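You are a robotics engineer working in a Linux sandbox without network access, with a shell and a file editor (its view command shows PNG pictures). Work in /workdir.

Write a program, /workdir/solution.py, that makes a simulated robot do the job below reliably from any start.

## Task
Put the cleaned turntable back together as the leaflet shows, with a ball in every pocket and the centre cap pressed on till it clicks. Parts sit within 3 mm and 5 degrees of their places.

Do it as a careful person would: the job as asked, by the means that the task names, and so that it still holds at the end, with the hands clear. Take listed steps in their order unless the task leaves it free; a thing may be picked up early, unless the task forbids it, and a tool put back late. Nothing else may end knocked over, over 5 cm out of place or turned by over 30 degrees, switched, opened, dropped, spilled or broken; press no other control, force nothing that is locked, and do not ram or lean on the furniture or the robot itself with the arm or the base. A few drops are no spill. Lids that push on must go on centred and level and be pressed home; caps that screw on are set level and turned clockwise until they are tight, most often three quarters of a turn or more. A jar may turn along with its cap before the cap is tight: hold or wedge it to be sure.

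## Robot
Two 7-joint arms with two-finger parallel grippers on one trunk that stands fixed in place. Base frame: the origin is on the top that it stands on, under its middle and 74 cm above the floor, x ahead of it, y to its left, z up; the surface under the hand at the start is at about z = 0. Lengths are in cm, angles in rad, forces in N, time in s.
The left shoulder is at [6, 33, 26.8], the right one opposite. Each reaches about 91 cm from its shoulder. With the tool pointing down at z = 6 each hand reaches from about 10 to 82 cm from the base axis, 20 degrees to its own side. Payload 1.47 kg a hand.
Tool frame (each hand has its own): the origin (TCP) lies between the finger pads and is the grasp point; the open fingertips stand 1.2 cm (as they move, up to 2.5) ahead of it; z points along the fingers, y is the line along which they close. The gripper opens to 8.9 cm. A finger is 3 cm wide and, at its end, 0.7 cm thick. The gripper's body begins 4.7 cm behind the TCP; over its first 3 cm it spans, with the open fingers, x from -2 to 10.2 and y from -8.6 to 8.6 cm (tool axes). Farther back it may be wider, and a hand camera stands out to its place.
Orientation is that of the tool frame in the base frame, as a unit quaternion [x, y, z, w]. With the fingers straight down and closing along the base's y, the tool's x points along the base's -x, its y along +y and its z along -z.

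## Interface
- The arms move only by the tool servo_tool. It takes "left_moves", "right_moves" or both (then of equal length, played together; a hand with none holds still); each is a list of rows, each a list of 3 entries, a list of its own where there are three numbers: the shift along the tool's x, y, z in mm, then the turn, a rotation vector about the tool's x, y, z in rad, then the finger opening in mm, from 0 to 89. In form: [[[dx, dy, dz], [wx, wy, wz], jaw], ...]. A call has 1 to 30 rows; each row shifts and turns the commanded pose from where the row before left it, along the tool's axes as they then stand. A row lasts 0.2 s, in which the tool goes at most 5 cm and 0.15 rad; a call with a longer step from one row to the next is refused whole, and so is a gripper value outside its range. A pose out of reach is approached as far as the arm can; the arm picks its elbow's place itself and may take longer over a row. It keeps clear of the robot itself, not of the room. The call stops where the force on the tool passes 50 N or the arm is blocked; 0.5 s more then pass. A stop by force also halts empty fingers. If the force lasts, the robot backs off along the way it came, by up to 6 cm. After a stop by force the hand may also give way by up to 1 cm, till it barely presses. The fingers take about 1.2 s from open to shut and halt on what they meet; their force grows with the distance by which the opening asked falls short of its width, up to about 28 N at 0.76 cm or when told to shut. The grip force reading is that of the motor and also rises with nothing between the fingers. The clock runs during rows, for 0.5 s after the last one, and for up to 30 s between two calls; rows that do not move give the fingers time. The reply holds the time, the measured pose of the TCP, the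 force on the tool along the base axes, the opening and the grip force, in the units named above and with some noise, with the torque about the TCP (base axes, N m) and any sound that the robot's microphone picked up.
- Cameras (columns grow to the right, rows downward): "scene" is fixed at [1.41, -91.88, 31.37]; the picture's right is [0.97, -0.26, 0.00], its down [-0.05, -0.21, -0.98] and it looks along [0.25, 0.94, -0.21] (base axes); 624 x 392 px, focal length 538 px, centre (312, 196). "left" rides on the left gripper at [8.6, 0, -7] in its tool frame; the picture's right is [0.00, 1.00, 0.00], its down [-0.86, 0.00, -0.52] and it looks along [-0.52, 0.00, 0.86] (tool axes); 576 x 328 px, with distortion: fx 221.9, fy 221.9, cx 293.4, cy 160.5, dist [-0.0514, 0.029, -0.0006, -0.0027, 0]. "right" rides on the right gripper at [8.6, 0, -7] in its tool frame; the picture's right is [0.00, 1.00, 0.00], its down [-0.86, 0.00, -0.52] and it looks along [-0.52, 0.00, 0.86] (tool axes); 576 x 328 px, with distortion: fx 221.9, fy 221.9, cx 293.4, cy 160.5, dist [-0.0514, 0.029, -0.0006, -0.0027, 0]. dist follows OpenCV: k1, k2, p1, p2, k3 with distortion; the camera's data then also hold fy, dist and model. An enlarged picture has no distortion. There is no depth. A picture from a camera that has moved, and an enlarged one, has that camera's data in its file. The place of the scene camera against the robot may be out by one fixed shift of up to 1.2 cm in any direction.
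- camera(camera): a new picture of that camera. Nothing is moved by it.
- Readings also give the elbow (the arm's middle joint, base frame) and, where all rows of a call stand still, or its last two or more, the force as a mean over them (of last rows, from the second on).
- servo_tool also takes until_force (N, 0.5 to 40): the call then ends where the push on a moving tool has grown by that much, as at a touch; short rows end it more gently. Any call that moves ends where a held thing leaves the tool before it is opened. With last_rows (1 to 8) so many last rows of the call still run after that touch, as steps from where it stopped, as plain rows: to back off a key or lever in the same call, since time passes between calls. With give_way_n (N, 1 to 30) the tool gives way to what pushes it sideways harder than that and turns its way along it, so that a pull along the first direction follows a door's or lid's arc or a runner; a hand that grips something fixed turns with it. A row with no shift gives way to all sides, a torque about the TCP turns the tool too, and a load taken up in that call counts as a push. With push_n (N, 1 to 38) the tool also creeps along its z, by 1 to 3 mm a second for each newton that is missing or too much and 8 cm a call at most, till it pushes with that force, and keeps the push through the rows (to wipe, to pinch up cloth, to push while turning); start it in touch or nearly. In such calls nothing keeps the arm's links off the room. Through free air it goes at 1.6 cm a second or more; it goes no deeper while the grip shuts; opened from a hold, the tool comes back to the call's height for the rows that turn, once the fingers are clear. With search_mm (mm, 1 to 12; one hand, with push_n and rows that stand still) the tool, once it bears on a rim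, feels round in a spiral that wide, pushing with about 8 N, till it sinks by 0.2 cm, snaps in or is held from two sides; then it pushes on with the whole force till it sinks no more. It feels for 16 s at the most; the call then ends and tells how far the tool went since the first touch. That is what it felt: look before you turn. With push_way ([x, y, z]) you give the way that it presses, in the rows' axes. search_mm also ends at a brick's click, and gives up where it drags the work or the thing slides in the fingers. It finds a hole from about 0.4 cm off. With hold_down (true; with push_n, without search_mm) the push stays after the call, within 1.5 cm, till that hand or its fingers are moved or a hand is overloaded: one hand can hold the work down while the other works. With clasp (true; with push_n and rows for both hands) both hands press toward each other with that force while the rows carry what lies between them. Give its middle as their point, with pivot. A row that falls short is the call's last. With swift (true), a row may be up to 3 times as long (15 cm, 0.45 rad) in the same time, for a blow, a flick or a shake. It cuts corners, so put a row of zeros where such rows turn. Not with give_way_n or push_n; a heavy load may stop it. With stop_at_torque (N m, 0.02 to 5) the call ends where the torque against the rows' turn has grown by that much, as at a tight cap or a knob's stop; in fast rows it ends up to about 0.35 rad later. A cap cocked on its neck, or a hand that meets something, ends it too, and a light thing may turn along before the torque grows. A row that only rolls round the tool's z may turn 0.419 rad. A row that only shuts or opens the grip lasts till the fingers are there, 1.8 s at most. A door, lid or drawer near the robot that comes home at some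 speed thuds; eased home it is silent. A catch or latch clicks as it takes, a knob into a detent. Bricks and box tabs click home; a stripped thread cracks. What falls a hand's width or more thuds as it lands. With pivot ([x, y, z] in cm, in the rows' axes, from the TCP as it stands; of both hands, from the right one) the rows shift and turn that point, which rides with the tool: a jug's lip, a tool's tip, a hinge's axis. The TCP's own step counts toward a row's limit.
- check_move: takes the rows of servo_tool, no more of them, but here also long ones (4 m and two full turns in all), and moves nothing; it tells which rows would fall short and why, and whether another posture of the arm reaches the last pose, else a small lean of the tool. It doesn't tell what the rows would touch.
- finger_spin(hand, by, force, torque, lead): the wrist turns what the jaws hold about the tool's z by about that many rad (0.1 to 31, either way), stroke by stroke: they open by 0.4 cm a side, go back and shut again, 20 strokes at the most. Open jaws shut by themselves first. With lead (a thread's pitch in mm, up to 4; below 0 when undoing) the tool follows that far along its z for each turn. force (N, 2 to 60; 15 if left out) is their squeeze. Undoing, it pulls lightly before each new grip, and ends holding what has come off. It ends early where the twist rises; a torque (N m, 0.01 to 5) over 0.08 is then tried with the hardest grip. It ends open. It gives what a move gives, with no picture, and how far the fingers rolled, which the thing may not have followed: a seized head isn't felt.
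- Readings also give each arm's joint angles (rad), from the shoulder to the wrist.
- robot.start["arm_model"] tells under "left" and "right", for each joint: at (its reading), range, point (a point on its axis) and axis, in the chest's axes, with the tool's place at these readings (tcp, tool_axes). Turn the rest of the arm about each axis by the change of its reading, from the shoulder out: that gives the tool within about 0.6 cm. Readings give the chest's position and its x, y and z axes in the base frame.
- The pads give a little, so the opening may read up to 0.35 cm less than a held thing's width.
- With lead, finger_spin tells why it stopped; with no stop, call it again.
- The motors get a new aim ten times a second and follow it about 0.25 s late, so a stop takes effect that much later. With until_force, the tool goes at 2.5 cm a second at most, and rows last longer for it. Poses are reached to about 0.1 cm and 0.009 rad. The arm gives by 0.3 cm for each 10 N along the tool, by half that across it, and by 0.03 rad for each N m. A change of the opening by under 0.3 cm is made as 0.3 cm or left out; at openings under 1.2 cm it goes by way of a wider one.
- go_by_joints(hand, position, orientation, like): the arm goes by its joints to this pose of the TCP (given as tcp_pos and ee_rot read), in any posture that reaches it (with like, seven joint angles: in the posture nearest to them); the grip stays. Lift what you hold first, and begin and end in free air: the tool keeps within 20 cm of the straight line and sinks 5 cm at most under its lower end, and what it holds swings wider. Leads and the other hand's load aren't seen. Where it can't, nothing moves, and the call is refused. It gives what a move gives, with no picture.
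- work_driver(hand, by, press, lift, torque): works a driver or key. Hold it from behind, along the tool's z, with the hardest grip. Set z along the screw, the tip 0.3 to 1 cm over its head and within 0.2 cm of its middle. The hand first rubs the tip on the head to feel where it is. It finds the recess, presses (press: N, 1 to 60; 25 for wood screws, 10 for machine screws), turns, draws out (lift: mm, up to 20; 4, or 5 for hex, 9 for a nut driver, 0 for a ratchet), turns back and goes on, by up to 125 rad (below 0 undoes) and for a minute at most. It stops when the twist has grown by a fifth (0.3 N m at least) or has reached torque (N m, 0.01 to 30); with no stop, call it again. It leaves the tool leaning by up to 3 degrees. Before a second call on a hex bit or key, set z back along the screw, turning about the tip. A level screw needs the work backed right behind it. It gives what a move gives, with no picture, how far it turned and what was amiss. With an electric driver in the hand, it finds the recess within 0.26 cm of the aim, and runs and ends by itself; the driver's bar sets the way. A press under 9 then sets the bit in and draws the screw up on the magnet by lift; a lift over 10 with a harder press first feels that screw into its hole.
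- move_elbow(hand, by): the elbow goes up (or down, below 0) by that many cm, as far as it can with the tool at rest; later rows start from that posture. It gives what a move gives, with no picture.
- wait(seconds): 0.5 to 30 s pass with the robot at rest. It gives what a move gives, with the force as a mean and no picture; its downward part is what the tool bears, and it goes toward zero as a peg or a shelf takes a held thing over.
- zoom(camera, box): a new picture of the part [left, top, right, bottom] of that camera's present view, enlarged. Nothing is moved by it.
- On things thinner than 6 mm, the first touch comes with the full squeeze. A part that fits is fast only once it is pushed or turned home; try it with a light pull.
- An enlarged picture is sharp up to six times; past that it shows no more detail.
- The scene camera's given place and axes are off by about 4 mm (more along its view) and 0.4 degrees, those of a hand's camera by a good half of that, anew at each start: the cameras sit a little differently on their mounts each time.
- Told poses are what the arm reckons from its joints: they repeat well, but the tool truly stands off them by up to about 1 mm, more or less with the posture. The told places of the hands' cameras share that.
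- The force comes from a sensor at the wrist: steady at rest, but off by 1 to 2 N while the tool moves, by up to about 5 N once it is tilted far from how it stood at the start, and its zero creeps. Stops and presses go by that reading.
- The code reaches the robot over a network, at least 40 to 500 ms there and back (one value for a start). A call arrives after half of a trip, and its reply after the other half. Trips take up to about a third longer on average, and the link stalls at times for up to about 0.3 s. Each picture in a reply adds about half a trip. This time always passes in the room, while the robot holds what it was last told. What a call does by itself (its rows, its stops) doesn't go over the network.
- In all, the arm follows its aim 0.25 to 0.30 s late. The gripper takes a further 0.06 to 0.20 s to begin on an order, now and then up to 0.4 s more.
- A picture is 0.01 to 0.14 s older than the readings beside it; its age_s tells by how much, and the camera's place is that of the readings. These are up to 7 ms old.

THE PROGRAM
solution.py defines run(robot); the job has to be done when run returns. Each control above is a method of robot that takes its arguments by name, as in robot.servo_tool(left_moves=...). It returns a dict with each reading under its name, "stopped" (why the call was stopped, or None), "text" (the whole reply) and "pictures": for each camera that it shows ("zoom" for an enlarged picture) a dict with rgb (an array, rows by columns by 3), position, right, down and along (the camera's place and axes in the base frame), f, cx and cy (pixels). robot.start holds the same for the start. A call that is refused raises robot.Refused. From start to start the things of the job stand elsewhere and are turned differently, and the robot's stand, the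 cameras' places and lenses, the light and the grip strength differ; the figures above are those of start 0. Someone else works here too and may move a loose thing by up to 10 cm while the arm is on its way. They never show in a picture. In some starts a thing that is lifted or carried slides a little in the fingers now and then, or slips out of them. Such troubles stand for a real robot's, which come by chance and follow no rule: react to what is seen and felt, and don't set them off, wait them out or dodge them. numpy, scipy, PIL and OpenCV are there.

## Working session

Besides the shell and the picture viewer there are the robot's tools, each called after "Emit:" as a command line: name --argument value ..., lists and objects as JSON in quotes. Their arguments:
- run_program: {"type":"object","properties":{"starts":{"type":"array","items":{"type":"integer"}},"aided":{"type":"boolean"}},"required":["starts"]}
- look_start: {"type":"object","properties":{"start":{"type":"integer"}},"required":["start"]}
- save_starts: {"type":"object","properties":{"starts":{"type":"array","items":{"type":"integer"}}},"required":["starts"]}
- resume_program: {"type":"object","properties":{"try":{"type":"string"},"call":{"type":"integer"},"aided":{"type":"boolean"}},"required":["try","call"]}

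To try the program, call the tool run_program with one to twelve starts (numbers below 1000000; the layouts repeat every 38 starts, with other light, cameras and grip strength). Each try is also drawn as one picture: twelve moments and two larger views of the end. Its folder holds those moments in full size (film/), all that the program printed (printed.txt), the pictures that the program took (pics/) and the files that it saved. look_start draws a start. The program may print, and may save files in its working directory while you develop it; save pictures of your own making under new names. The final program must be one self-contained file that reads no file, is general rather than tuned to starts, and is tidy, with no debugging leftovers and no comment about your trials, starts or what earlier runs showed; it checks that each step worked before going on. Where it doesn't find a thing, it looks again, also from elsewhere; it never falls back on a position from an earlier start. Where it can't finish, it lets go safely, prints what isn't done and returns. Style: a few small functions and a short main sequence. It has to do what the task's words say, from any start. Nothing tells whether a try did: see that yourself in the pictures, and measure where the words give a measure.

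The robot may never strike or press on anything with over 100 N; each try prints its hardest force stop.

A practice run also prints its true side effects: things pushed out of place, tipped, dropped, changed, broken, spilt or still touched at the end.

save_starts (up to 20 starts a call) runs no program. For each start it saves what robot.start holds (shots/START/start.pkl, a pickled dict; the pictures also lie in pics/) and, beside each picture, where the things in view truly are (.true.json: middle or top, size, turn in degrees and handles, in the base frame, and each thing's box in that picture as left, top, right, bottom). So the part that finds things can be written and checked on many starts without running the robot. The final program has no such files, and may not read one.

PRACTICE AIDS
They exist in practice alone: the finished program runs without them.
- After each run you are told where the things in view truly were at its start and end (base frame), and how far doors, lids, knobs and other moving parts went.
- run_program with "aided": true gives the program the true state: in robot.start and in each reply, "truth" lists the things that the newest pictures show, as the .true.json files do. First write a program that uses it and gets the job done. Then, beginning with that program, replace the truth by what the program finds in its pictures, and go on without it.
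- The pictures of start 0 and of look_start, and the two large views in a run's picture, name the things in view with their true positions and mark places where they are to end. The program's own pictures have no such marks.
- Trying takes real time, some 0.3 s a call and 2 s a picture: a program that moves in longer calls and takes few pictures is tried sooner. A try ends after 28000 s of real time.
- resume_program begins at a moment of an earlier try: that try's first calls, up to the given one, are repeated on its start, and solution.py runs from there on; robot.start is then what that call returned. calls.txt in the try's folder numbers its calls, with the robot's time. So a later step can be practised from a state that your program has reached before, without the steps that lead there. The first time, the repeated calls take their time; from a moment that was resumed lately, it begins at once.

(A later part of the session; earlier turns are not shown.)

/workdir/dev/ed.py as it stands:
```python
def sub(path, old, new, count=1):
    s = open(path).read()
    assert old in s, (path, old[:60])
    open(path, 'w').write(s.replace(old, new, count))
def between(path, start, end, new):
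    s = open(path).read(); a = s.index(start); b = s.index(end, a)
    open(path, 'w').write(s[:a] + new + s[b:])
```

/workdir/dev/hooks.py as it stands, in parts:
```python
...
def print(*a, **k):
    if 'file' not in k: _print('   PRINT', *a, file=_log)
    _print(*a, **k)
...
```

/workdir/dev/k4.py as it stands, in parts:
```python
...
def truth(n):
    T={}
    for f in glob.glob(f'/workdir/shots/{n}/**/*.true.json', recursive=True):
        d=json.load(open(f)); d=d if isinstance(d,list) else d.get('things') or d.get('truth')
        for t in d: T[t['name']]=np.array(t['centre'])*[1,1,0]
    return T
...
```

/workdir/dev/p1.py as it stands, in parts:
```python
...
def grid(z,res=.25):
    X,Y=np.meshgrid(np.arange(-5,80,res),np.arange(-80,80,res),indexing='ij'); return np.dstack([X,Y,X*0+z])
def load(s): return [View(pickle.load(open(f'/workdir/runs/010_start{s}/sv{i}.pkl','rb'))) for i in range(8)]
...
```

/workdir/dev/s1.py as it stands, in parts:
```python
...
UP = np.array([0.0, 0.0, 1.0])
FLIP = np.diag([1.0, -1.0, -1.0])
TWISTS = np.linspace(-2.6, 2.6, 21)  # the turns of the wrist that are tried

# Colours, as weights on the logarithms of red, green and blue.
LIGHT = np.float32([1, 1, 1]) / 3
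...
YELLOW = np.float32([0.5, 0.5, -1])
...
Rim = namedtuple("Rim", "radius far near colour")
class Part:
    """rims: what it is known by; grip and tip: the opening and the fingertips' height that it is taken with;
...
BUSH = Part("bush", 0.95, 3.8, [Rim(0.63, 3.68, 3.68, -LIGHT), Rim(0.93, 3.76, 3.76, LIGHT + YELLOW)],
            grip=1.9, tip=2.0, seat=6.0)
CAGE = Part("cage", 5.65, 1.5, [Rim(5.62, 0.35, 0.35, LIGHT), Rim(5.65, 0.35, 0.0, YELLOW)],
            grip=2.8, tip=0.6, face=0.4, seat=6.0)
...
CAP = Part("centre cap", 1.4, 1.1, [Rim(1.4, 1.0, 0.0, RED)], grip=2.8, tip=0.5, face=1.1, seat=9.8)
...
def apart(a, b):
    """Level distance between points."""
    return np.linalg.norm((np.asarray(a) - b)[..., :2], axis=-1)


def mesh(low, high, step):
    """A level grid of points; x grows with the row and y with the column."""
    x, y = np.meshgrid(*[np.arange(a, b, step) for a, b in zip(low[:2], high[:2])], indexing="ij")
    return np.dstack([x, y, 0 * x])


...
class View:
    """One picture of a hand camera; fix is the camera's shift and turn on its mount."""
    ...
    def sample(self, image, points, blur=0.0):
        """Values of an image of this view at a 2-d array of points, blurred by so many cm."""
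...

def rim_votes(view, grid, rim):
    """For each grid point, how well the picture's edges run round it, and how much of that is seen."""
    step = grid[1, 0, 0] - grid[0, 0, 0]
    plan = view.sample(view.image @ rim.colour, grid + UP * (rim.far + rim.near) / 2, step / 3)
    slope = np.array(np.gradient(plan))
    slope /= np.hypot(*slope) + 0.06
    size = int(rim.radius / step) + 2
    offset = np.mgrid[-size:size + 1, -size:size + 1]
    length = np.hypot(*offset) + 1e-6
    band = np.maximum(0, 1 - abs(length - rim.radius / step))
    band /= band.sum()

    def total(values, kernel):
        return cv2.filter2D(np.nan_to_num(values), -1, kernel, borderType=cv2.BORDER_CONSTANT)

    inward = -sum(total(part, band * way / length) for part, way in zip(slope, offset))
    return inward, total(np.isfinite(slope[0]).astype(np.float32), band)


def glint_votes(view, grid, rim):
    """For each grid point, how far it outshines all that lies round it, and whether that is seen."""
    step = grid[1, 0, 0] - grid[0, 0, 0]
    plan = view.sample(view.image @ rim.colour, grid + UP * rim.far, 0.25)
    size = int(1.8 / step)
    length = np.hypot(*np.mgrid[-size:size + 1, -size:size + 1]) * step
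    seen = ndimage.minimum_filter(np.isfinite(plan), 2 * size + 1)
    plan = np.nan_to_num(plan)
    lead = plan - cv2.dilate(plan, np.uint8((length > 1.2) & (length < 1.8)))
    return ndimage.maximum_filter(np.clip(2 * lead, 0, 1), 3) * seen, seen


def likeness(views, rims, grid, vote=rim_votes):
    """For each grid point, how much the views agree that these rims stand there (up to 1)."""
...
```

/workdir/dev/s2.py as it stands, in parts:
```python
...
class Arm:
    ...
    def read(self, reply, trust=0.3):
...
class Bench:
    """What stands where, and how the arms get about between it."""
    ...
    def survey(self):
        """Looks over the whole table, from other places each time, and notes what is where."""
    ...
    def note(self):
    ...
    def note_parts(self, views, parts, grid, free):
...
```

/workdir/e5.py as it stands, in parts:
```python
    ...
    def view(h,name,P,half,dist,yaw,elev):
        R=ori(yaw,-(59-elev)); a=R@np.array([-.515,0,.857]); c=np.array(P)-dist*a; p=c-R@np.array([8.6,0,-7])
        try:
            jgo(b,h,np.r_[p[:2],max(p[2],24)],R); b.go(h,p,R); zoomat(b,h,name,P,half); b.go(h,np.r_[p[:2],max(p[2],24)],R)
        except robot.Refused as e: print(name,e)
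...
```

Emit:
run_program --starts '[59,61,62,63,64,65,67,68,69,70,72]' --aided true

```text
start 59: the program ran to its end; ended at 279 s after 111 calls; force stops 0; side effects: none; picture: runs/031_start59/film.png
truly, at the start (base frame, cm): brass bush middle [12.2, 0.8, 1.9], turned 32.0 degrees; ball cage middle [16.5, -17.5, 0.7], turned 75.0 degrees; steel ball middle [31.4, -34.8, 0.8], turned 79.0 degrees; steel ball middle [40.3, 3.1, 0.8], turned 164.0 degrees; steel ball middle [45.5, 3.4, 0.8], turned -114.0 degrees; steel ball middle [8.5, 5.1, 0.8], turned -111.0 degrees; steel ball middle [41.5, 19.7, 0.8], turned -179.0 degrees; steel ball middle [17.3, 3.3, 0.8], turned -63.0 degrees; steel ball middle [22.4, -34.0, 0.8], turned -11.0 degrees; steel ball middle [45.6, -23.0, 0.8], turned 127.0 degrees; top race middle [30.9, 24.2, 0.9], turned -98.0 degrees; turntable platter middle [25.0, 44.4, 1.5], turned 83.0 degrees; centre cap middle [30.6, -6.1, 0.6], turned 171.0 degrees; ball holder middle [37.1, -18.5, 0.7], turned -90.0 degrees; leaflet middle [58.5, 7.0, 13.3], turned -90.0 degrees; turntable foot middle [28.6, 7.0, 5.3], turned -90.0 degrees
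truly, at the end (base frame, cm): brass bush middle [18.9, 3.1, 1.0], turned -54.0 degrees; ball cage middle [25.0, -6.1, 1.3], turned 94.0 degrees; steel ball middle [31.4, -34.8, 0.8], turned 79.0 degrees; steel ball middle [40.3, 3.1, 0.8], turned 164.0 degrees; steel ball middle [45.5, 3.4, 0.8], turned -114.0 degrees; steel ball middle [8.5, 5.1, 0.8], turned -111.0 degrees; steel ball middle [41.5, 19.7, 0.8], turned -179.0 degrees; steel ball middle [-3.4, 13.9, 0.8], turned -69.0 degrees; steel ball middle [22.4, -34.0, 0.8], turned -11.0 degrees; steel ball middle [45.6, -23.0, 0.8], turned 127.0 degrees; top race middle [33.6, 17.5, 1.6], turned -101.0 degrees; turntable platter middle [25.0, 44.4, 1.5], turned 83.0 degrees; centre cap middle [31.2, -6.8, 0.6], turned 172.0 degrees; sugar rose middle [21.4, 73.3, 2.7], turned -90.0 degrees; sugar rose middle [21.4, 78.5, 2.7], turned -90.0 degrees; cake candle middle [26.6, 73.3, 5.0], turned -90.0 degrees

start 61: the program ran to its end; ended at 261 s after 103 calls; force stops 0; side effects: none; picture: runs/031_start61/film.png
truly, at the start (base frame, cm): brass bush middle [34.7, 6.2, 1.9], turned -81.0 degrees; ball cage middle [20.6, -6.5, 0.7], turned -27.0 degrees; steel ball middle [31.3, -17.4, 0.8], turned -20.0 degrees; steel ball middle [48.0, -23.5, 0.8], turned 162.0 degrees; steel ball middle [29.3, 5.7, 0.8], turned 71.0 degrees; steel ball middle [44.5, 15.9, 0.8], turned -97.0 degrees; steel ball middle [60.0, -8.9, 0.8], turned -62.0 degrees; steel ball middle [50.8, -13.2, 0.8], turned 151.0 degrees; steel ball middle [41.6, -20.6, 0.8], turned -15.0 degrees; top race middle [46.1, 33.8, 0.9], turned -90.0 degrees; turntable platter middle [27.4, 58.0, 1.5], turned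 -2.0 degrees; centre cap middle [47.6, 7.3, 0.6], turned 75.0 degrees; turntable foot middle [33.6, 17.0, 5.3], turned -90.0 degrees; ball holder middle [42.1, -8.5, 0.7], turned -90.0 degrees; leaflet middle [63.5, 17.0, 13.3], turned -90.0 degrees
truly, at the end (base frame, cm): brass bush middle [34.8, 6.2, 1.9], turned -81.0 degrees; ball cage middle [28.5, 5.4, 2.6], turned -11.0 degrees; steel ball middle [18.9, 12.4, 0.8], turned -50.0 degrees; steel ball middle [31.3, -17.4, 0.8], turned -20.0 degrees; steel ball middle [48.0, -23.5, 0.8], turned 162.0 degrees; steel ball middle [30.5, 8.7, 0.8], turned -114.0 degrees; steel ball middle [44.5, 15.9, 0.8], turned -97.0 degrees; steel ball middle [60.0, -8.9, 0.8], turned -62.0 degrees; steel ball middle [50.8, -13.2, 0.8], turned 151.0 degrees; steel ball middle [41.6, -20.6, 0.8], turned -15.0 degrees; top race middle [42.9, 25.8, 0.9], turned -102.0 degrees; turntable platter middle [27.4, 58.0, 1.5], turned -2.0 degrees; centre cap middle [47.6, 7.3, 0.6], turned 75.0 degrees; sugar rose middle [26.4, 83.3, 2.7], turned -90.0 degrees; cake candle middle [31.6, 83.3, 5.0], turned -90.0 degrees; sugar rose middle [26.4, 88.5, 2.7], turned -90.0 degrees

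start 62: the program ran to its end; ended at 242 s after 105 calls; force stops 0; side effects: none; picture: runs/031_start62/film.png
truly, at the start (base frame, cm): brass bush middle [23.6, -5.1, 1.9], turned 1.0 degrees; ball cage middle [4.8, -13.8, 0.7], turned 162.0 degrees; steel ball middle [33.8, 2.3, 0.8], turned -24.0 degrees; steel ball middle [38.7, 4.1, 0.8], turned -67.0 degrees; steel ball middle [40.5, -12.3, 0.8], turned 64.0 degrees; steel ball middle [32.5, -36.6, 0.8], turned -132.0 degrees; steel ball middle [33.2, -5.9, 0.8], turned 122.0 degrees; steel ball middle [50.3, -18.2, 0.8], turned 135.0 degrees; steel ball middle [14.8, -3.5, 0.8], turned -100.0 degrees; steel ball middle [21.7, -30.0, 0.8], turned -146.0 degrees; top race middle [34.0, 23.7, 0.9], turned -112.0 degrees; turntable platter middle [36.4, 45.1, 1.5], turned -71.0 degrees; centre cap middle [39.7, 12.8, 0.6], turned -138.0 degrees; leaflet middle [53.5, 7.0, 13.3], turned -90.0 degrees; ball holder middle [32.1, -18.5, 0.7], turned -90.0 degrees; turntable foot middle [23.6, 7.0, 5.3], turned -90.0 degrees
truly, at the end (base frame, cm): brass bush middle [26.4, -5.7, 1.0], turned 58.0 degrees; ball cage middle [11.9, 0.5, 0.7], turned -145.0 degrees; steel ball middle [33.8, 2.3, 0.8], turned -24.0 degrees; steel ball middle [38.7, 4.1, 0.8], turned -67.0 degrees; steel ball middle [40.5, -12.3, 0.8], turned 64.0 degrees; steel ball middle [32.5, -36.6, 0.8], turned -132.0 degrees; steel ball middle [33.2, -5.9, 0.8], turned 122.0 degrees; steel ball middle [50.3, -18.2, 0.8], turned 135.0 degrees; steel ball middle [11.9, -27.5, 0.8], turned -10.0 degrees; steel ball middle [21.7, -30.0, 0.8], turned -146.0 degrees; top race middle [32.0, 16.5, 1.4], turned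 -131.0 degrees; turntable platter middle [36.4, 45.1, 1.5], turned -71.0 degrees; centre cap middle [39.7, 12.8, 0.6], turned -138.0 degrees; cake candle middle [21.6, 73.3, 5.0], turned -90.0 degrees; sugar rose middle [16.4, 73.3, 2.7], turned -90.0 degrees; cake candle middle [21.6, 78.5, 5.0], turned -90.0 degrees

start 63: the program ran to its end; ended at 256 s after 112 calls; force stops 0; side effects: none; picture: runs/031_start63/film.png
truly, at the start (base frame, cm): brass bush middle [11.9, -13.0, 1.9], turned 41.0 degrees; ball cage middle [13.1, 14.4, 0.7], turned 94.0 degrees; steel ball middle [49.1, 5.1, 0.8], turned -117.0 degrees; steel ball middle [46.2, 13.0, 0.8], turned 34.0 degrees; steel ball middle [23.4, 1.5, 0.8], turned 58.0 degrees; steel ball middle [42.9, 0.5, 0.8], turned -31.0 degrees; steel ball middle [54.8, -22.8, 0.8], turned 127.0 degrees; steel ball middle [48.1, -29.5, 0.8], turned 110.0 degrees; steel ball middle [27.6, 1.4, 0.8], turned 119.0 degrees; steel ball middle [29.9, -16.2, 0.8], turned -77.0 degrees; top race middle [46.3, 27.1, 0.9], turned -83.0 degrees; turntable platter middle [26.7, 43.6, 1.5], turned 179.0 degrees; centre cap middle [34.2, 24.3, 0.6], turned 75.0 degrees; ball holder middle [42.1, -13.5, 0.7], turned -90.0 degrees; turntable foot middle [33.6, 12.0, 5.3], turned -90.0 degrees; leaflet middle [63.5, 12.0, 13.3], turned -90.0 degrees
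truly, at the end (base frame, cm):

start 64: the program ran to its end; ended at 242 s after 104 calls; force stops 0; side effects: none; picture: runs/031_start64/film.png
truly, at the start (base frame, cm): brass bush middle [18.2, -1.8, 1.9], turned -174.0 degrees; ball cage middle [28.6, -2.9, 0.7], turned -81.0 degrees; steel ball middle [45.3, 12.5, 0.8], turned -145.0 degrees; steel ball middle [54.3, -12.9, 0.8], turned 134.0 degrees; steel ball middle [39.3, 5.1, 0.8], turned -107.0 degrees; steel ball middle [50.6, 7.5, 0.8], turned -150.0 degrees; steel ball middle [26.6, 6.7, 0.8], turned 47.0 degrees; steel ball middle [45.8, 6.1, 0.8], turned -124.0 degrees; steel ball middle [60.5, -17.0, 0.8], turned 172.0 degrees; steel ball middle [64.9, -12.0, 0.8], turned -128.0 degrees; top race middle [33.9, 34.1, 0.9], turned -179.0 degrees; turntable platter middle [22.8, 54.8, 1.5], turned -22.0 degrees; centre cap middle [19.1, 29.4, 0.6], turned 66.0 degrees; turntable foot middle [33.6, 17.0, 5.3], turned -90.0 degrees; ball holder middle [42.1, -8.5, 0.7], turned -90.0 degrees; leaflet middle [63.5, 17.0, 13.3], turned -90.0 degrees
truly, at the end (base frame, cm): brass bush middle [29.9, 9.3, 1.9], turned -162.0 degrees; ball cage middle [26.1, -7.8, 0.7], turned -81.0 degrees; steel ball middle [45.3, 12.5, 0.8], turned -145.0 degrees; steel ball middle [54.3, -12.9, 0.8], turned 134.0 degrees; steel ball middle [39.3, 5.1, 0.8], turned -107.0 degrees; steel ball middle [50.6, 7.5, 0.8], turned -150.0 degrees; steel ball middle [26.6, 6.7, 0.8], turned 47.0 degrees; steel ball middle [45.8, 6.1, 0.8], turned -124.0 degrees; steel ball middle [60.5, -17.0, 0.8], turned 172.0 degrees; steel ball middle [64.9, -12.0, 0.8], turned -128.0 degrees; top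 race middle [34.5, 32.4, 0.9], turned 177.0 degrees; turntable platter middle [22.8, 54.8, 1.5], turned -22.0 degrees; centre cap middle [19.1, 29.4, 0.6], turned 66.0 degrees; sugar rose middle [26.4, 83.3, 2.7], turned -90.0 degrees; cake candle middle [31.6, 83.3, 5.0], turned -90.0 degrees; sugar rose middle [26.4, 88.5, 2.7], turned -90.0 degrees

start 65: the program ran to its end; ended at 255 s after 119 calls; force stops 0; side effects: none; picture: runs/031_start65/film.png
truly, at the start (base frame, cm): brass bush middle [18.1, -24.1, 1.9], turned 27.0 degrees; ball cage middle [28.0, -22.0, 0.7], turned 74.0 degrees; steel ball middle [48.6, 8.6, 0.8], turned -123.0 degrees; steel ball middle [21.2, 12.4, 0.8], turned -54.0 degrees; steel ball middle [28.5, -10.0, 0.8], turned -64.0 degrees; steel ball middle [42.0, -5.4, 0.8], turned 44.0 degrees; steel ball middle [45.4, -36.8, 0.8], turned 131.0 degrees; steel ball middle [20.0, -12.2, 0.8], turned 128.0 degrees; steel ball middle [46.9, -32.6, 0.8], turned 15.0 degrees; steel ball middle [55.0, -22.3, 0.8], turned 18.0 degrees; top race middle [35.2, 23.2, 0.9], turned -106.0 degrees; turntable platter middle [39.2, 46.0, 1.5], turned 159.0 degrees; centre cap middle [18.0, -1.9, 0.6], turned 121.0 degrees; turntable foot middle [33.6, 7.0, 5.3], turned -90.0 degrees; leaflet middle [63.1, 4.7, 13.3], turned -91.0 degrees; ball holder middle [42.1, -18.5, 0.7], turned -90.0 degrees
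truly, at the end (base frame, cm): brass bush middle [-2.6, -9.1, 1.0], turned -178.0 degrees; ball cage middle [33.5, -6.0, 1.2], turned 86.0 degrees; steel ball middle [48.6, 8.6, 0.8], turned -123.0 degrees; steel ball middle [21.2, 12.4, 0.8], turned -54.0 degrees; steel ball middle [25.0, -17.1, 0.8], turned -15.0 degrees; steel ball middle [42.0, -5.4, 0.8], turned 44.0 degrees; steel ball middle [45.4, -36.8, 0.8], turned 131.0 degrees; steel ball middle [20.0, -12.2, 0.8], turned 128.0 degrees; steel ball middle [46.9, -32.6, 0.8], turned 15.0 degrees; steel ball middle [55.0, -22.3, 0.8], turned 18.0 degrees; top race middle [35.7, 19.1, 1.5], turned -117.0 degrees; turntable platter middle [39.2, 46.0, 1.5], turned 159.0 degrees; centre cap middle [18.0, -1.9, 0.6], turned 121.0 degrees; sugar rose middle [26.4, 73.3, 2.7], turned -90.0 degrees; sugar rose middle [26.4, 78.5, 2.7], turned -90.0 degrees; cake candle middle [31.6, 73.3, 5.0], turned -90.0 degrees

start 67: the program ran to its end; ended at 292 s after 111 calls; force stops 0; side effects: none; picture: runs/031_start67/film.png
truly, at the start (base frame, cm): brass bush middle [50.3, -7.4, 1.9], turned -108.0 degrees; ball cage middle [18.4, -12.7, 0.7], turned 111.0 degrees; steel ball middle [20.4, 3.9, 0.8], turned -18.0 degrees; steel ball middle [32.8, 0.9, 0.8], turned 178.0 degrees; steel ball middle [53.3, -13.0, 0.8], turned -162.0 degrees; steel ball middle [49.9, -12.7, 0.8], turned 170.0 degrees; steel ball middle [21.4, 10.4, 0.8], turned -137.0 degrees; steel ball middle [39.1, -23.9, 0.8], turned -7.0 degrees; steel ball middle [41.9, 6.1, 0.8], turned -80.0 degrees; steel ball middle [46.2, 13.5, 0.8], turned 140.0 degrees; top race middle [31.2, 32.4, 0.9], turned -7.0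 degrees; turntable platter middle [40.6, 54.9, 1.5], turned 125.0 degrees; centre cap middle [46.9, 7.3, 0.6], turned -78.0 degrees; turntable foot middle [33.6, 17.0, 5.3], turned -90.0 degrees; ball holder middle [42.1, -8.5, 0.7], turned -90.0 degrees; leaflet middle [60.8, 17.0, 13.3], turned -90.0 degrees
truly, at the end (base frame, cm): brass bush middle [39.8, 11.2, 1.9], turned -75.0 degrees; ball cage middle [31.6, 4.2, 1.2], turned 134.0 degrees; steel ball middle [20.4, 3.9, 0.8], turned -18.0 degrees; steel ball middle [41.4, -42.1, 0.7], turned 89.0 degrees; steel ball middle [53.3, -13.0, 0.8], turned -162.0 degrees; steel ball middle [49.9, -12.7, 0.8], turned 170.0 degrees; steel ball middle [21.4, 10.4, 0.8], turned -137.0 degrees; steel ball middle [39.1, -23.9, 0.8], turned -7.0 degrees; steel ball middle [41.9, 6.1, 0.8], turned -80.0 degrees; steel ball middle [46.2, 13.5, 0.8], turned 140.0 degrees; top race middle [33.8, 31.6, 0.9], turned -42.0 degrees; turntable platter middle [40.6, 54.9, 1.5], turned 125.0 degrees; centre cap middle [46.9, 7.3, 0.6], turned -78.0 degrees; sugar rose middle [26.4, 83.3, 2.7], turned -90.0 degrees; cake candle middle [31.6, 83.3, 5.0], turned -90.0 degrees; sugar rose middle [26.4, 88.5, 2.7], turned -90.0 degrees

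start 68: the program ran to its end; ended at 256 s after 129 calls; force stops 0; side effects: tt ball6 on the floor; picture: runs/031_start68/film.png
truly, at the start (base frame, cm): brass bush middle [19.6, -23.7, 1.9], turned -99.0 degrees; ball cage middle [8.9, -13.8, 0.7], turned -99.0 degrees; steel ball middle [51.3, -19.9, 0.8], turned -159.0 degrees; steel ball middle [25.4, -21.0, 0.8], turned -19.0 degrees; steel ball middle [39.4, -9.8, 0.8], turned 10.0 degrees; steel ball middle [24.0, -17.0, 0.8], turned -28.0 degrees; steel ball middle [26.6, -6.7, 0.8], turned -5.0 degrees; steel ball middle [10.2, 0.1, 0.8], turned 91.0 degrees; steel ball middle [16.0, -3.7, 0.8], turned 167.0 degrees; steel ball middle [26.1, -31.5, 0.8], turned 113.0 degrees; top race middle [26.6, 25.1, 0.9], turned 138.0 degrees; turntable platter middle [28.9, 48.4, 1.5], turned -40.0 degrees; centre cap middle [37.6, -1.7, 0.6], turned -161.0 degrees; leaflet middle [53.5, 7.0, 13.3], turned -90.0 degrees; ball holder middle [32.1, -18.5, 0.7], turned -90.0 degrees; chocolate brownie middle [20.6, -70.0, 1.1], turned -96.0 degrees
truly, at the end (base frame, cm): brass bush middle [25.0, 2.1, 7.9], turned -80.0 degrees; ball cage middle [19.1, -4.5, 1.4], turned -97.0 degrees; steel ball middle [51.3, -19.9, 0.8], turned -159.0 degrees; steel ball middle [25.4, -21.0, 0.8], turned -19.0 degrees; steel ball middle [39.4, -9.8, 0.8], turned 10.0 degrees; steel ball middle [24.0, -17.0, 0.8], turned -28.0 degrees; steel ball middle [26.6, -6.7, 0.8], turned -5.0 degrees; steel ball middle [10.2, 0.1, 0.8], turned 91.0 degrees; steel ball middle [26.1, -31.5, 0.8], turned 113.0 degrees; top race middle [28.8, 19.8, 0.9], turned 120.0 degrees; turntable platter middle [28.9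, 48.4, 1.5], turned -40.0 degrees; centre cap middle [37.6, -1.7, 0.6], turned -161.0 degrees; cake candle middle [21.6, 73.3, 5.0], turned -90.0 degrees; sugar rose middle [16.4, 73.3, 2.7], turned -90.0 degrees; cake candle middle [21.6, 78.5, 5.0], turned -90.0 degrees; sugar rose middle [16.4, 78.5, 2.7], turned -90.0 degrees

start 69: the program ran to its end; ended at 255 s after 105 calls; force stops 0; side effects: none; picture: runs/031_start69/film.png
truly, at the start (base frame, cm): brass bush middle [22.8, 9.9, 1.9], turned 71.0 degrees; ball cage middle [24.7, -5.2, 0.7], turned 16.0 degrees; steel ball middle [23.6, -19.3, 0.8], turned 14.0 degrees; steel ball middle [50.6, 15.0, 0.8], turned -62.0 degrees; steel ball middle [50.8, -5.2, 0.8], turned -77.0 degrees; steel ball middle [49.8, 5.4, 0.8], turned -78.0 degrees; steel ball middle [58.9, -13.7, 0.8], turned -54.0 degrees; steel ball middle [56.5, -9.5, 0.8], turned -64.0 degrees; steel ball middle [22.8, -15.3, 0.8], turned -134.0 degrees; steel ball middle [33.0, 6.2, 0.8], turned -148.0 degrees; top race middle [40.6, 32.3, 0.9], turned -87.0 degrees; turntable platter middle [30.5, 53.5, 1.5], turned 37.0 degrees; centre cap middle [17.9, 8.5, 0.6], turned -112.0 degrees; ball holder middle [42.1, -8.5, 0.7], turned -90.0 degrees; turntable foot middle [33.6, 17.0, 5.3], turned -90.0 degrees; leaflet middle [63.5, 17.0, 13.3], turned -90.0 degrees
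truly, at the end (base frame, cm): brass bush middle [26.0, 11.4, 1.9], turned 66.0 degrees; ball cage middle [34.9, 5.1, 1.4], turned 28.0 degrees; steel ball middle [23.6, -19.3, 0.8], turned 14.0 degrees; steel ball middle [50.6, 15.0, 0.8], turned -62.0 degrees; steel ball middle [50.8, -5.2, 0.8], turned -77.0 degrees; steel ball middle [49.8, 5.4, 0.8], turned -78.0 degrees; steel ball middle [58.9, -13.7, 0.8], turned -54.0 degrees; steel ball middle [56.5, -9.5, 0.8], turned -64.0 degrees; steel ball middle [22.8, -15.3, 0.8], turned -134.0 degrees; steel ball middle [21.4, -52.4, 0.8], turned -156.0 degrees; top race middle [43.6, 34.3, 0.9], turned 42.0 degrees; turntable platter middle [30.5, 53.5, 1.5], turned 37.0 degrees; centre cap middle [17.9, 8.5, 0.6], turned -112.0 degrees; sugar rose middle [26.4, 83.3, 2.7], turned -90.0 degrees; cake candle middle [31.6, 83.3, 5.0], turned -90.0 degrees; sugar rose middle [26.4, 88.5, 2.7], turned -90.0 degrees

start 70: the program ran to its end; ended at 303 s after 110 calls; force stops 0; side effects: none; picture: runs/031_start70/film.png
truly, at the start (base frame, cm): brass bush middle [23.4, -10.7, 1.9], turned 14.0 degrees; ball cage middle [23.6, -21.2, 0.7], turned -178.0 degrees; steel ball middle [16.0, 0.9, 0.8], turned 89.0 degrees; steel ball middle [18.0, -3.7, 0.8], turned -39.0 degrees; steel ball middle [47.8, -17.1, 0.8], turned 88.0 degrees; steel ball middle [31.1, 1.4, 0.8], turned -41.0 degrees; steel ball middle [10.2, -0.3, 0.8], turned 117.0 degrees; steel ball middle [36.4, -1.7, 0.8], turned 82.0 degrees; steel ball middle [22.5, -6.9, 0.8], turned 174.0 degrees; steel ball middle [41.1, -29.1, 0.8], turned 50.0 degrees; top race middle [30.6, 30.3, 0.9], turned -132.0 degrees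; turntable platter middle [39.3, 50.6, 1.5], turned -93.0 degrees; centre cap middle [12.2, 16.6, 0.6], turned 29.0 degrees; leaflet middle [56.2, 9.4, 13.3], turned -94.0 degrees; turntable foot middle [28.6, 12.0, 5.3], turned -90.0 degrees; ball holder middle [37.1, -13.5, 0.7], turned -90.0 degrees
truly, at the end (base frame, cm): brass bush middle [35.2, 3.0, 1.0], turned 88.0 degrees; ball cage middle [26.4, -0.6, 1.3], turned -145.0 degrees; steel ball middle [16.0, 0.9, 0.8], turned 89.0 degrees; steel ball middle [18.0, -3.7, 0.8], turned -39.0 degrees; steel ball middle [47.8, -17.1, 0.8], turned 88.0 degrees; steel ball middle [34.6, -3.9, 0.8], turned -124.0 degrees; steel ball middle [10.2, -0.3, 0.8], turned 117.0 degrees; steel ball middle [45.0, -0.8, 0.8], turned 102.0 degrees; steel ball middle [22.5, -6.9, 0.8], turned 174.0 degrees; steel ball middle [41.1, -29.1, 0.8], turned 50.0 degrees; top race middle [32.1, 23.5, 1.5], turned -144.0 degrees; turntable platter middle [39.3, 50.6, 1.5], turned -93.0 degrees; centre cap middle [12.2, 16.6, 0.6], turned 29.0 degrees; sugar rose middle [21.4, 78.3, 2.7], turned -90.0 degrees; cake candle middle [26.6, 78.3, 5.0], turned -90.0 degrees; sugar rose middle [21.4, 83.5, 2.7], turned -90.0 degrees

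start 72: the program ran to its end; ended at 234 s after 105 calls; force stops 0; side effects: none; picture: runs/031_start72/film.png
truly, at the start (base frame, cm): brass bush middle [30.7, 31.1, 1.9], turned -49.0 degrees; ball cage middle [25.8, -2.2, 0.7], turned 130.0 degrees; steel ball middle [45.0, 22.8, 0.8], turned -105.0 degrees; steel ball middle [22.6, 18.8, 0.8], turned 179.0 degrees; steel ball middle [50.3, 10.7, 0.8], turned -29.0 degrees; steel ball middle [17.6, -15.7, 0.8], turned 140.0 degrees; steel ball middle [61.2, -10.1, 0.8], turned 13.0 degrees; steel ball middle [51.0, 21.1, 0.8], turned -88.0 degrees; steel ball middle [47.1, 6.6, 0.8], turned 86.0 degrees; steel ball middle [36.1, -21.4, 0.8], turned -134.0 degrees; top race middle [44.4, 33.8, 0.9], turned -78.0 degrees; turntable platter middle [21.9, 54.1, 1.5], turned -110.0 degrees; centre cap middle [12.5, 16.1, 0.6], turned 23.0 degrees; ball holder middle [42.1, -8.5, 0.7], turned -90.0 degrees; turntable foot middle [33.6, 17.0, 5.3], turned -90.0 degrees; leaflet middle [63.5, 17.0, 13.3], turned -90.0 degrees
truly, at the end (base frame, cm):
```

```bash
cd /workdir; python3 - <<'E'
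import pickle,glob,numpy as np
for d in sorted(glob.glob('runs/03[01]_*')):
    try: T=pickle.load(open(d+'/truth.pkl','rb'))
    except Exception as e: print(d,e); continue
    f=np.array(T['turntable foot']['centre'])
    dr=[l for l in open(d+'/log.txt') if 'DROPS' in l][0][6:-1].replace("'","")
    print(d[9:],dr,'=>',*[f"{n.split()[-1]} d{np.linalg.norm((T[n]['centre']-f)[:2]):.1f} z{T[n]['centre'][2]} t{T[n]['tilt']};" for n in('ball cage','top race','brass bush')])
E
```

```text
start58 [cage d9.0 z12.1, race d10.7 z7.6, bush d12.1 z2.9] => cage d11.7 z1.5 t8; race d13.4 z0.9 t0; bush d12.8 z1.0 t90;
start59 [cage d6.3 z12.1, race d4.8 z12.1, bush d5.9 z10.1] => cage d13.5 z1.3 t6; race d11.7 z1.6 t7; bush d10.4 z1.0 t90;
start61 [cage d9.2 z10.6, race d9.5 z9.0, the fingers do not get down round the bush] => cage d12.7 z2.6 t20; race d12.8 z0.9 t0; bush d10.9 z1.9 t0;
start62 [cage d7.1 z12.0, race d7.4 z12.1, bush d11.0 z3.6] => cage d13.4 z0.7 t0; race d12.7 z1.4 t5; bush d13.0 z1.0 t90;
start63 [cage d8.9 z12.1, race d9.1 z9.1, bush d5.9 z10.5] => cage d20.6 z0.7 t0; race d19.7 z0.9 t0; bush d33.1 z1.9 t0;
start64 [the cage is not where it was seen, the top race is not in the fingers, bush d8.6 z7.5] => cage d25.9 z0.7 t0; race d15.4 z0.9 t0; bush d8.5 z1.9 t0;
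start65 [cage d10.0 z10.6, race d9.6 z9.0, bush d9.2 z7.5] => cage d13.0 z1.2 t5; race d12.3 z1.5 t6; bush d39.6 z1.0 t90;
start67 [cage d10.3 z12.1, race d4.2 z12.1, bush d8.8 z7.4] => cage d13.0 z1.2 t5; race d14.6 z0.9 t0; bush d8.5 z1.9 t0;
start68 [cage d7.3 z12.1, race d6.7 z12.0, bush d4.9 z12.1] => cage d12.3 z1.4 t6; race d13.8 z0.9 t0; bush d5.1 z7.9 t0;
start69 [cage d3.6 z12.2, race d6.4 z12.2, bush d9.5 z6.2] => cage d12.0 z1.4 t7; race d20.0 z0.9 t180; bush d9.4 z1.9 t0;
start70 [cage d6.1 z12.1, race d10.4 z7.5, bush d11.9 z4.7] => cage d12.8 z1.3 t5; race d12.0 z1.5 t7; bush d11.2 z1.0 t90;
start72 [cage d6.6 z12.1, race d6.9 z12.2, bush d12.9 z1.5] => cage d20.7 z0.7 t0; race d20.0 z0.9 t0; bush d14.4 z1.9 t0;
```

```bash
cd /workdir; for s in 63 72; do tail -12 runs/031_start$s/log.txt | cut -c1-200 | sed 's/(.ball., ([^)]*)), //g' | tail -6; done; python3 - <<'E'
import cv2,numpy as np
ims=[cv2.imread(f'/workdir/runs/031_start{s}/film.png')[600:] for s in (63,72)]
cv2.imwrite('/workdir/a.png',cv2.resize(np.vstack(ims),None,fx=0.8,fy=0.8,interpolation=cv2.INTER_AREA))
E
```

```text
111 t=255.9 r [28.99, -19.04, 34.95] F [0.2, 0.0, 0.0] w 8.9 g 0.0 travel<survey  
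112 camera right pic 29 survey
   SURVEY [33.5  12.25  0.  ] [('cage', (20.75, 15.25)), ('platter', (26.75, 43.75)), ('race', (42.75, 19.5)), ('cap', (34.25, 24.5)), ('bush', (30.5, 0.5)), ('ball', (45.75,
   TRUTH []
DROPS ['cage d8.9 z12.1', 'race d9.1 z9.1', 'bush d5.9 z10.5']
END 255.9 calls 112 pics 29
104 t=233.3 r [28.98, -19.05, 35.05] F [0.4, -0.3, -0.1] w 8.89 g 0.0 travel<survey  
105 camera right pic 29 survey
   SURVEY [33.75 17.25  0.  ] [('cage', (32.0, 4.75)), ('platter', (22.0, 54.25)), ('cap', (12.75, 16.25)), ('bush', (31.25, 29.75)), ('ball', (50.0, 
   TRUTH []
DROPS ['cage d6.6 z12.1', 'race d6.9 z12.2', 'bush d12.9 z1.5']
END 233.3 calls 105 pics 29
```

View /workdir/a.png

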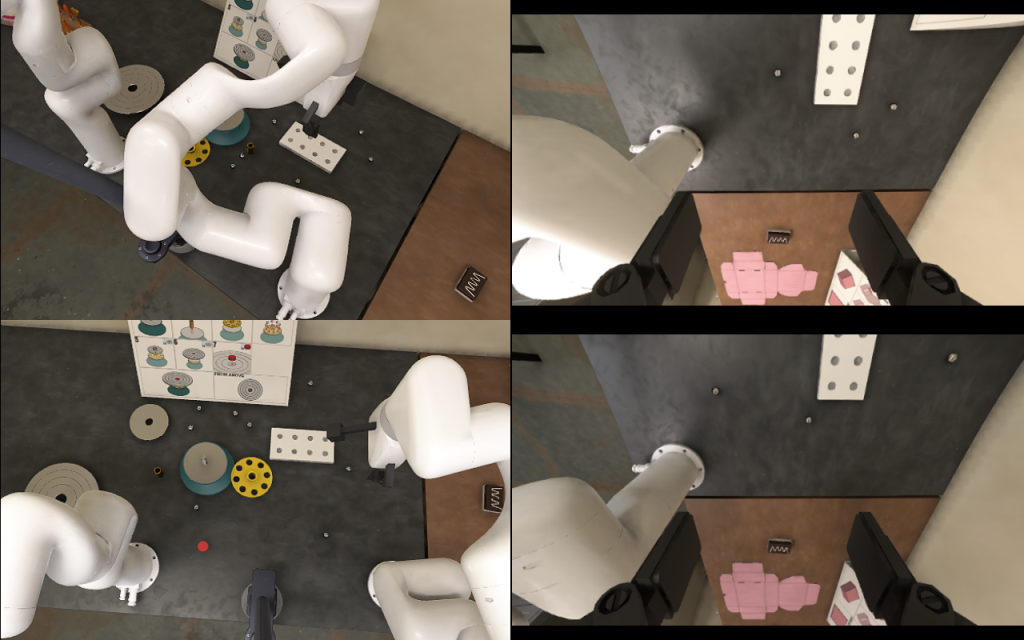

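```bash
cd /workdir/dev; cat mkres.py; cut -c1-200 res.py | head -20; for d in ../runs/03[01]_*; do grep SURVEY $d/log.txt | tail -1 | python3 -c "
import sys,re
l=sys.stdin.read(); print('$d'[12:], re.sub(r\"\('(ball|platter|cap)', \([^)]*\)\),? ?\",'',l)[9:].strip(), l.count('ball'))"; done
```

```text
import pickle,sys,numpy as np
st=pickle.load(open(f'/workdir/shots/{int(sys.argv[1])%38}/start.pkl','rb'))
m={s:{k:np.array(v).tolist() for k,v in d.items()} for s,d in st['arm_model'].items()}
open('res.py','w').write(f'''
def _resume(robot):
    warnings.simplefilter("ignore", RuntimeWarning)
    start = dict(robot.wait(seconds=0.5)); start['arm_model'] = robot.start.get('arm_model') or {m!r}
    start.setdefault('chest position', [0, 0, 26.8])
    start['pictures'] = {{side: robot.camera(camera=side)['pictures'][side] for side in ('left', 'right')}}
    robot.start = start
    bench = Bench(robot); _S['arms'] = bench.arms
    for arm in bench.arms: arm.jaw = min(8.9, arm.width)
    return bench
''')

def _resume(robot):
    warnings.simplefilter("ignore", RuntimeWarning)
    start = dict(robot.wait(seconds=0.5)); start['arm_model'] = robot.start.get('arm_model') or {'left': {'at': [1.06657, -0.51365, -0.40719, 2.11342, -0.19652, 1.50692, -2.42112], 'range': [[-3.05433
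    start.setdefault('chest position', [0, 0, 26.8])
    start['pictures'] = {side: robot.camera(camera=side)['pictures'][side] for side in ('left', 'right')}
    robot.start = start
    bench = Bench(robot); _S['arms'] = bench.arms
    for arm in bench.arms: arm.jaw = min(8.9, arm.width)
    return bench
start58 [ 33.5 -13.    0. ] [('cage', (35.75, -24.5)), ('race', (41.5, -2.25)), ] 8
start59 [28.5  7.   0. ] [('cage', (25.0, -6.0)), ('race', (33.75, 17.5)), ] 7
start61 [33.75 17.    0.  ] [('cage', (28.75, 5.5)), ('race', (43.0, 25.75)), ] 7
start62 [23.5  7.   0. ] [('cage', (11.75, 0.5)), ('race', (32.0, 16.5)), ('bush', (15.5, 70.25)), ] 8
start63 [33.5  12.25  0.  ] [('cage', (20.75, 15.25)), ('race', (42.75, 19.5)), ('bush', (30.5, 0.5)), ] 8
start64 [33.5 17.   0. ] [('cage', (26.0, -7.75)), ('race', (34.25, 32.25)), ('bush', (29.75, 9.25)), ] 8
start65 [33.75  7.    0.  ] [('cage', (33.5, -6.0)), ('race', (36.0, 19.0)), ] 8
start67 [33.5  17.25  0.  ] [('cage', (31.5, 4.25)), ('race', (33.75, 31.75)), ('bush', (39.75, 11.25)), ] 8
start68 [23.75  7.25  0.  ] [('cage', (19.0, -4.25)), ('race', (29.0, 19.75)), ] 7
start69 [33.75 17.    0.  ] [('cage', (35.0, 5.25)), ('race', (44.25, 34.0)), ('bush', (26.0, 11.5)), ] 8
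start70 [28.75 12.    0.  ] [('cage', (26.5, -0.75)), ('race', (32.25, 23.5)), ] 6
start72 [33.75 17.25  0.  ] [('cage', (32.0, 4.75)), ('bush', (31.25, 29.75)), ] 8
```

```bash
cd /workdir/dev; cat > lb.py <<'E'
import pickle,glob,numpy as np,cv2,warnings
warnings.simplefilter('ignore')
exec(open('/workdir/dev/s1.py').read())
def load(f):
    out=[]
    for d in pickle.load(open(f,'rb')):
        v=View.__new__(View); v.__dict__.update({k:d[k] for k in('told','origin','axes','focal','middle','lens')})
        v.rgb=cv2.imdecode(d['png'],1); v.image=np.log(v.rgb.astype(np.float32)+8)
        v.image[np.unpackbits(d['blank'])[:v.rgb.shape[0]*v.rgb.shape[1]].reshape(v.rgb.shape[:2])>0]=np.nan; out.append(v)
    return out
CASES=[('029_start42/survey2',(36.3,2.0)),('029_start42/survey3',(36.3,2.0)),('029_start42/survey4',(36.3,2.0)),('030_start58/survey2',(20.9,-14.7)),('031_start59/survey2',(18.9,3.1)),('031_start62/survey2',(26.4,-5.7)),('031_start65/survey2',(-2.6,-9.1)),('031_start70/survey2',(35.2,3.0))]
if __name__=='__main__':
    rows=[]
    for f,c in CASES[:1]+CASES[3:]:
        V=load(f'/workdir/runs/{f}.pkl'); g=mesh(np.array(c)-5,np.array(c)+5,1/14)[:140,:140]+UP
        rows.append(np.hstack([np.nan_to_num(np.exp(v.sample(v.image,g))-8)[...,::-1]*1.5 for v in V]))
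    cv2.imwrite('/workdir/a.png',np.clip(np.vstack(rows),0,255))
E
python3 lb.py
```

```text
[ WARN:0@0.655] global loadsave.cpp:1063 imwrite_ Unsupported depth image for selected encoder is fallbacked to CV_8U.
```

View /workdir/a.png

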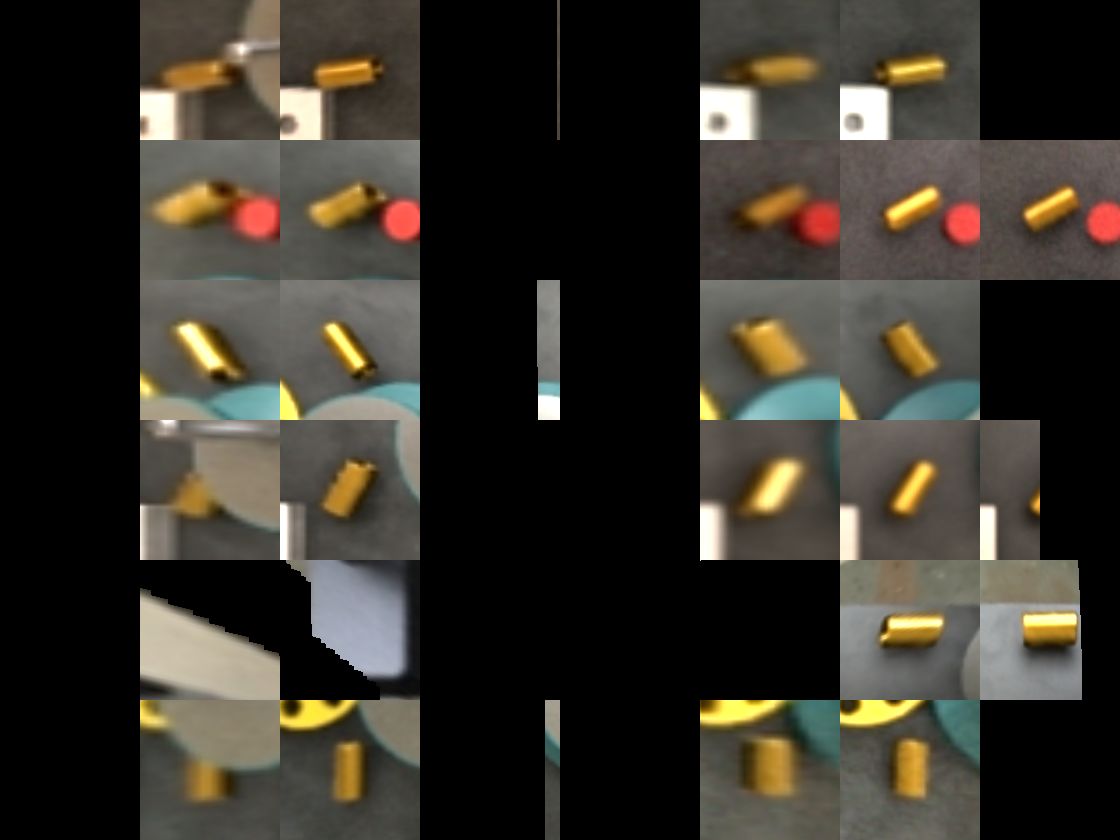

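```bash
cd /workdir/dev; python3 - <<'E'
from ed import *
between('s1.py','def rim_votes(','def glint_votes(','''def edge_votes(view, grid, rim, outlines):
    """For each outline and grid point, how well the picture's edges run round it, and how much of that is seen.

    An outline is a square array that tells how many grid steps each of its cells lies outside it.
    """
    step = grid[1, 0, 0] - grid[0, 0, 0]
    plan = view.sample(view.image @ rim.colour, grid + UP * (rim.far + rim.near) / 2, step / 3)
    slope = np.array(np.gradient(plan))
    slope /= np.hypot(*slope) + 0.06

    def total(values, kernel):
        return cv2.filter2D(np.nan_to_num(values), -1, kernel, borderType=cv2.BORDER_CONSTANT)

    for outside in outlines:
        band = np.maximum(0, 1 - abs(outside))
        band /= band.sum()
        inward = -sum(total(part, band * way) for part, way in zip(slope, np.gradient(outside)))
        yield inward, total(np.isfinite(slope[0]).astype(np.float32), band)


def rim_votes(view, grid, rim):
    """Edge votes for a circle."""
    radius = rim.radius / (grid[1, 0, 0] - grid[0, 0, 0])
    size = int(radius) + 2
    return next(edge_votes(view, grid, rim, [np.hypot(*np.mgrid[-size:size + 1, -size:size + 1]) - radius]))


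def bar_votes(view, grid, rim, headings=HEADINGS[::3]):
    """Edge votes for a bar twice as long as it is wide, at the best of these headings."""
    radius = rim.radius / (grid[1, 0, 0] - grid[0, 0, 0])
    size = int(2.3 * radius) + 2
    x, y = np.mgrid[-size:size + 1, -size:size + 1]
    cells = [(x + 1j * y) * np.exp(-1j * heading) for heading in headings]
    bars = [np.maximum(abs(cell.real) - 2 * radius, abs(cell.imag) - radius) for cell in cells]
    return np.max(list(edge_votes(view, grid, rim, bars)), axis=0)


''')
sub('s1.py','''that are tried
''','''that are tried
HEADINGS = np.arange(36) * np.pi / 36  # the ways in which a fallen bush may point
''')
sub('s1.py','''CAGE = Part(''','''FALLEN = Part("fallen bush", 2.1, 1.9, [Rim(0.95, 0.95, 0.95, YELLOW)], grip=1.9, tip=0.3)
CAGE = Part(''')
E
cat > lb2.py <<'E'
from lb import *
import time,re,sys
src=open('s1.py').read()+open('s2.py').read(); exec(src)
class R: pass
def bench_for(f,n):
    r=R(); r.start=pickle.load(open(f'/workdir/shots/{n%38}/start.pkl','rb')); b=Bench(r)
    V=load(f)
    for v in V: v.correct=lambda fix: None
    b.views=[(b.arms[0],v) for v in V]; return b,V
if __name__=='__main__':
  C={f:c for f,c in CASES}
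  for f in sorted(glob.glob('/workdir/runs/03[01]*/survey2.pkl')+glob.glob('/workdir/runs/029*/survey1.pkl')+glob.glob('/workdir/runs/029_start42/survey[234].pkl')):
    n=int(re.search(r'start(\d+)',f)[1]); b,V=bench_for(f,n); keep={}
    def np2(views,parts,grid,free,b=b):
        if CAP in parts: keep.update(grid=grid,free=free.copy())
        else: Bench.note_parts(b,views,parts,grid,free)
    b.note_parts=np2; b.note(); g,free=keep['grid'],keep['free']
    t=time.time(); s=likeness(V,FALLEN.rims,g,bar_votes)*free; t=time.time()-t
    u=likeness(V,BUSH.rims,g)*free
    def top(s):
        out=[]
        for _ in range(2):
            i=np.unravel_index(s.argmax(),s.shape); out.append(f'{s[i]:.2f}@{g[i][0]:.1f},{g[i][1]:.1f}'); s=s*(apart(g,g[i])>4)
        return ' '.join(out)
    print(f[14:-4],C.get(f[14:-4],''),'lying',top(s),'| up',top(u),f'{t:.0f}s')
E
python3 lb2.py
```

```text
029_start39/survey1  lying 0.45@30.5,-18.0 0.44@35.5,18.2 | up 0.65@35.8,17.8 0.21@25.5,60.2 3s
029_start41/survey1  lying 0.46@50.5,-8.5 0.44@17.0,21.5 | up 0.50@50.5,-8.5 0.12@29.0,-59.5 3s
029_start42/survey1  lying 0.47@51.2,42.8 0.42@35.2,7.5 | up 0.64@35.5,6.5 0.13@32.2,-58.2 3s
029_start42/survey2 (36.3, 2.0) lying 0.63@36.2,2.0 0.46@51.2,42.8 | up 0.14@25.0,79.8 0.12@49.5,39.5 3s
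029_start42/survey3 (36.3, 2.0) lying 0.63@36.2,2.0 0.47@51.2,42.8 | up 0.15@25.5,79.8 0.12@38.5,79.8 3s
029_start42/survey4 (36.3, 2.0) lying 0.65@36.2,2.0 0.48@51.2,42.8 | up 0.14@25.2,79.8 0.12@10.2,-39.2 3s
029_start44/survey1  lying 0.54@12.5,-17.0 0.48@49.5,2.8 | up 0.50@13.2,-17.0 0.11@31.0,-61.0 3s
029_start46/survey1  lying 0.47@14.5,23.5 0.40@22.8,20.0 | up 0.53@14.5,23.5 0.16@25.0,79.8 3s
029_start48/survey1  lying 0.48@50.0,-30.0 0.45@37.0,69.0 | up 0.53@49.8,-29.8 0.11@26.0,73.0 3s
029_start49/survey1  lying 0.49@46.8,-21.2 0.44@41.5,11.8 | up 0.52@46.5,-21.0 0.20@25.5,84.5 3s
029_start50/survey1  lying 0.46@15.5,24.2 0.46@22.5,9.8 | up 0.62@22.5,9.8 0.14@29.5,-58.5 3s
029_start51/survey1  lying 0.42@24.5,1.5 0.41@20.8,20.5 | up 0.49@24.5,1.2 0.25@31.2,80.5 3s
029_start53/survey1  lying 0.45@20.8,7.5 0.41@17.5,14.5 | up 0.61@20.8,7.8 0.14@13.0,31.0 3s
029_start54/survey1  lying 0.48@36.0,-29.2 0.47@15.0,23.5 | up 0.43@36.0,-28.2 0.18@30.8,-62.8 3s
029_start56/survey1  lying 0.49@47.8,3.0 0.46@14.8,22.0 | up 0.58@47.5,2.8 0.17@29.8,-63.0 3s
030_start58/survey2 (20.9, -14.7) lying 0.71@20.8,-14.8 0.40@22.0,-10.8 | up 0.14@27.5,72.2 0.11@22.0,-14.8 3s
031_start59/survey2 (18.9, 3.1) lying 0.63@19.0,3.0 0.35@31.5,-7.0 | up 0.15@18.5,4.5 0.13@24.0,-69.2 3s
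031_start61/survey2  lying 0.47@47.5,7.5 0.30@35.2,5.2 | up 0.13@29.0,-59.5 0.11@25.5,79.0 3s
031_start62/survey2 (26.4, -5.7) lying 0.58@26.5,-5.8 0.47@39.5,12.8 | up 0.23@15.5,70.2 0.16@28.2,70.2 3s
031_start63/survey2  lying 0.46@30.5,0.0 0.43@34.2,24.5 | up 0.52@30.5,0.5 0.13@25.2,74.5 3s
031_start64/survey2  lying 0.39@18.8,29.2 0.39@29.5,8.5 | up 0.40@29.8,9.2 0.13@24.8,80.0 3s
031_start65/survey2 (-2.6, -9.1) lying 0.44@18.2,-2.0 0.32@-1.8,-9.2 | up 0.15@25.0,69.8 0.14@31.8,-68.2 3s
031_start67/survey2  lying 0.48@46.8,7.5 0.41@39.8,11.2 | up 0.57@39.8,11.2 0.13@29.5,-59.2 3s
031_start68/survey2  lying 0.50@37.5,-1.5 0.25@63.2,-80.8 | up 0.19@16.0,69.8 0.16@22.2,-68.8 3s
031_start69/survey2  lying 0.45@26.2,11.2 0.42@18.0,8.5 | up 0.64@26.0,11.5 0.13@32.2,-60.0 3s
031_start70/survey2 (35.2, 3.0) lying 0.62@35.2,3.0 0.42@12.2,16.8 | up 0.14@20.5,74.8 0.13@25.2,-64.8 3s
031_start72/survey2  lying 0.52@31.2,30.8 0.43@12.8,16.2 | up 0.51@31.2,29.8 0.16@25.0,80.2 3s
```

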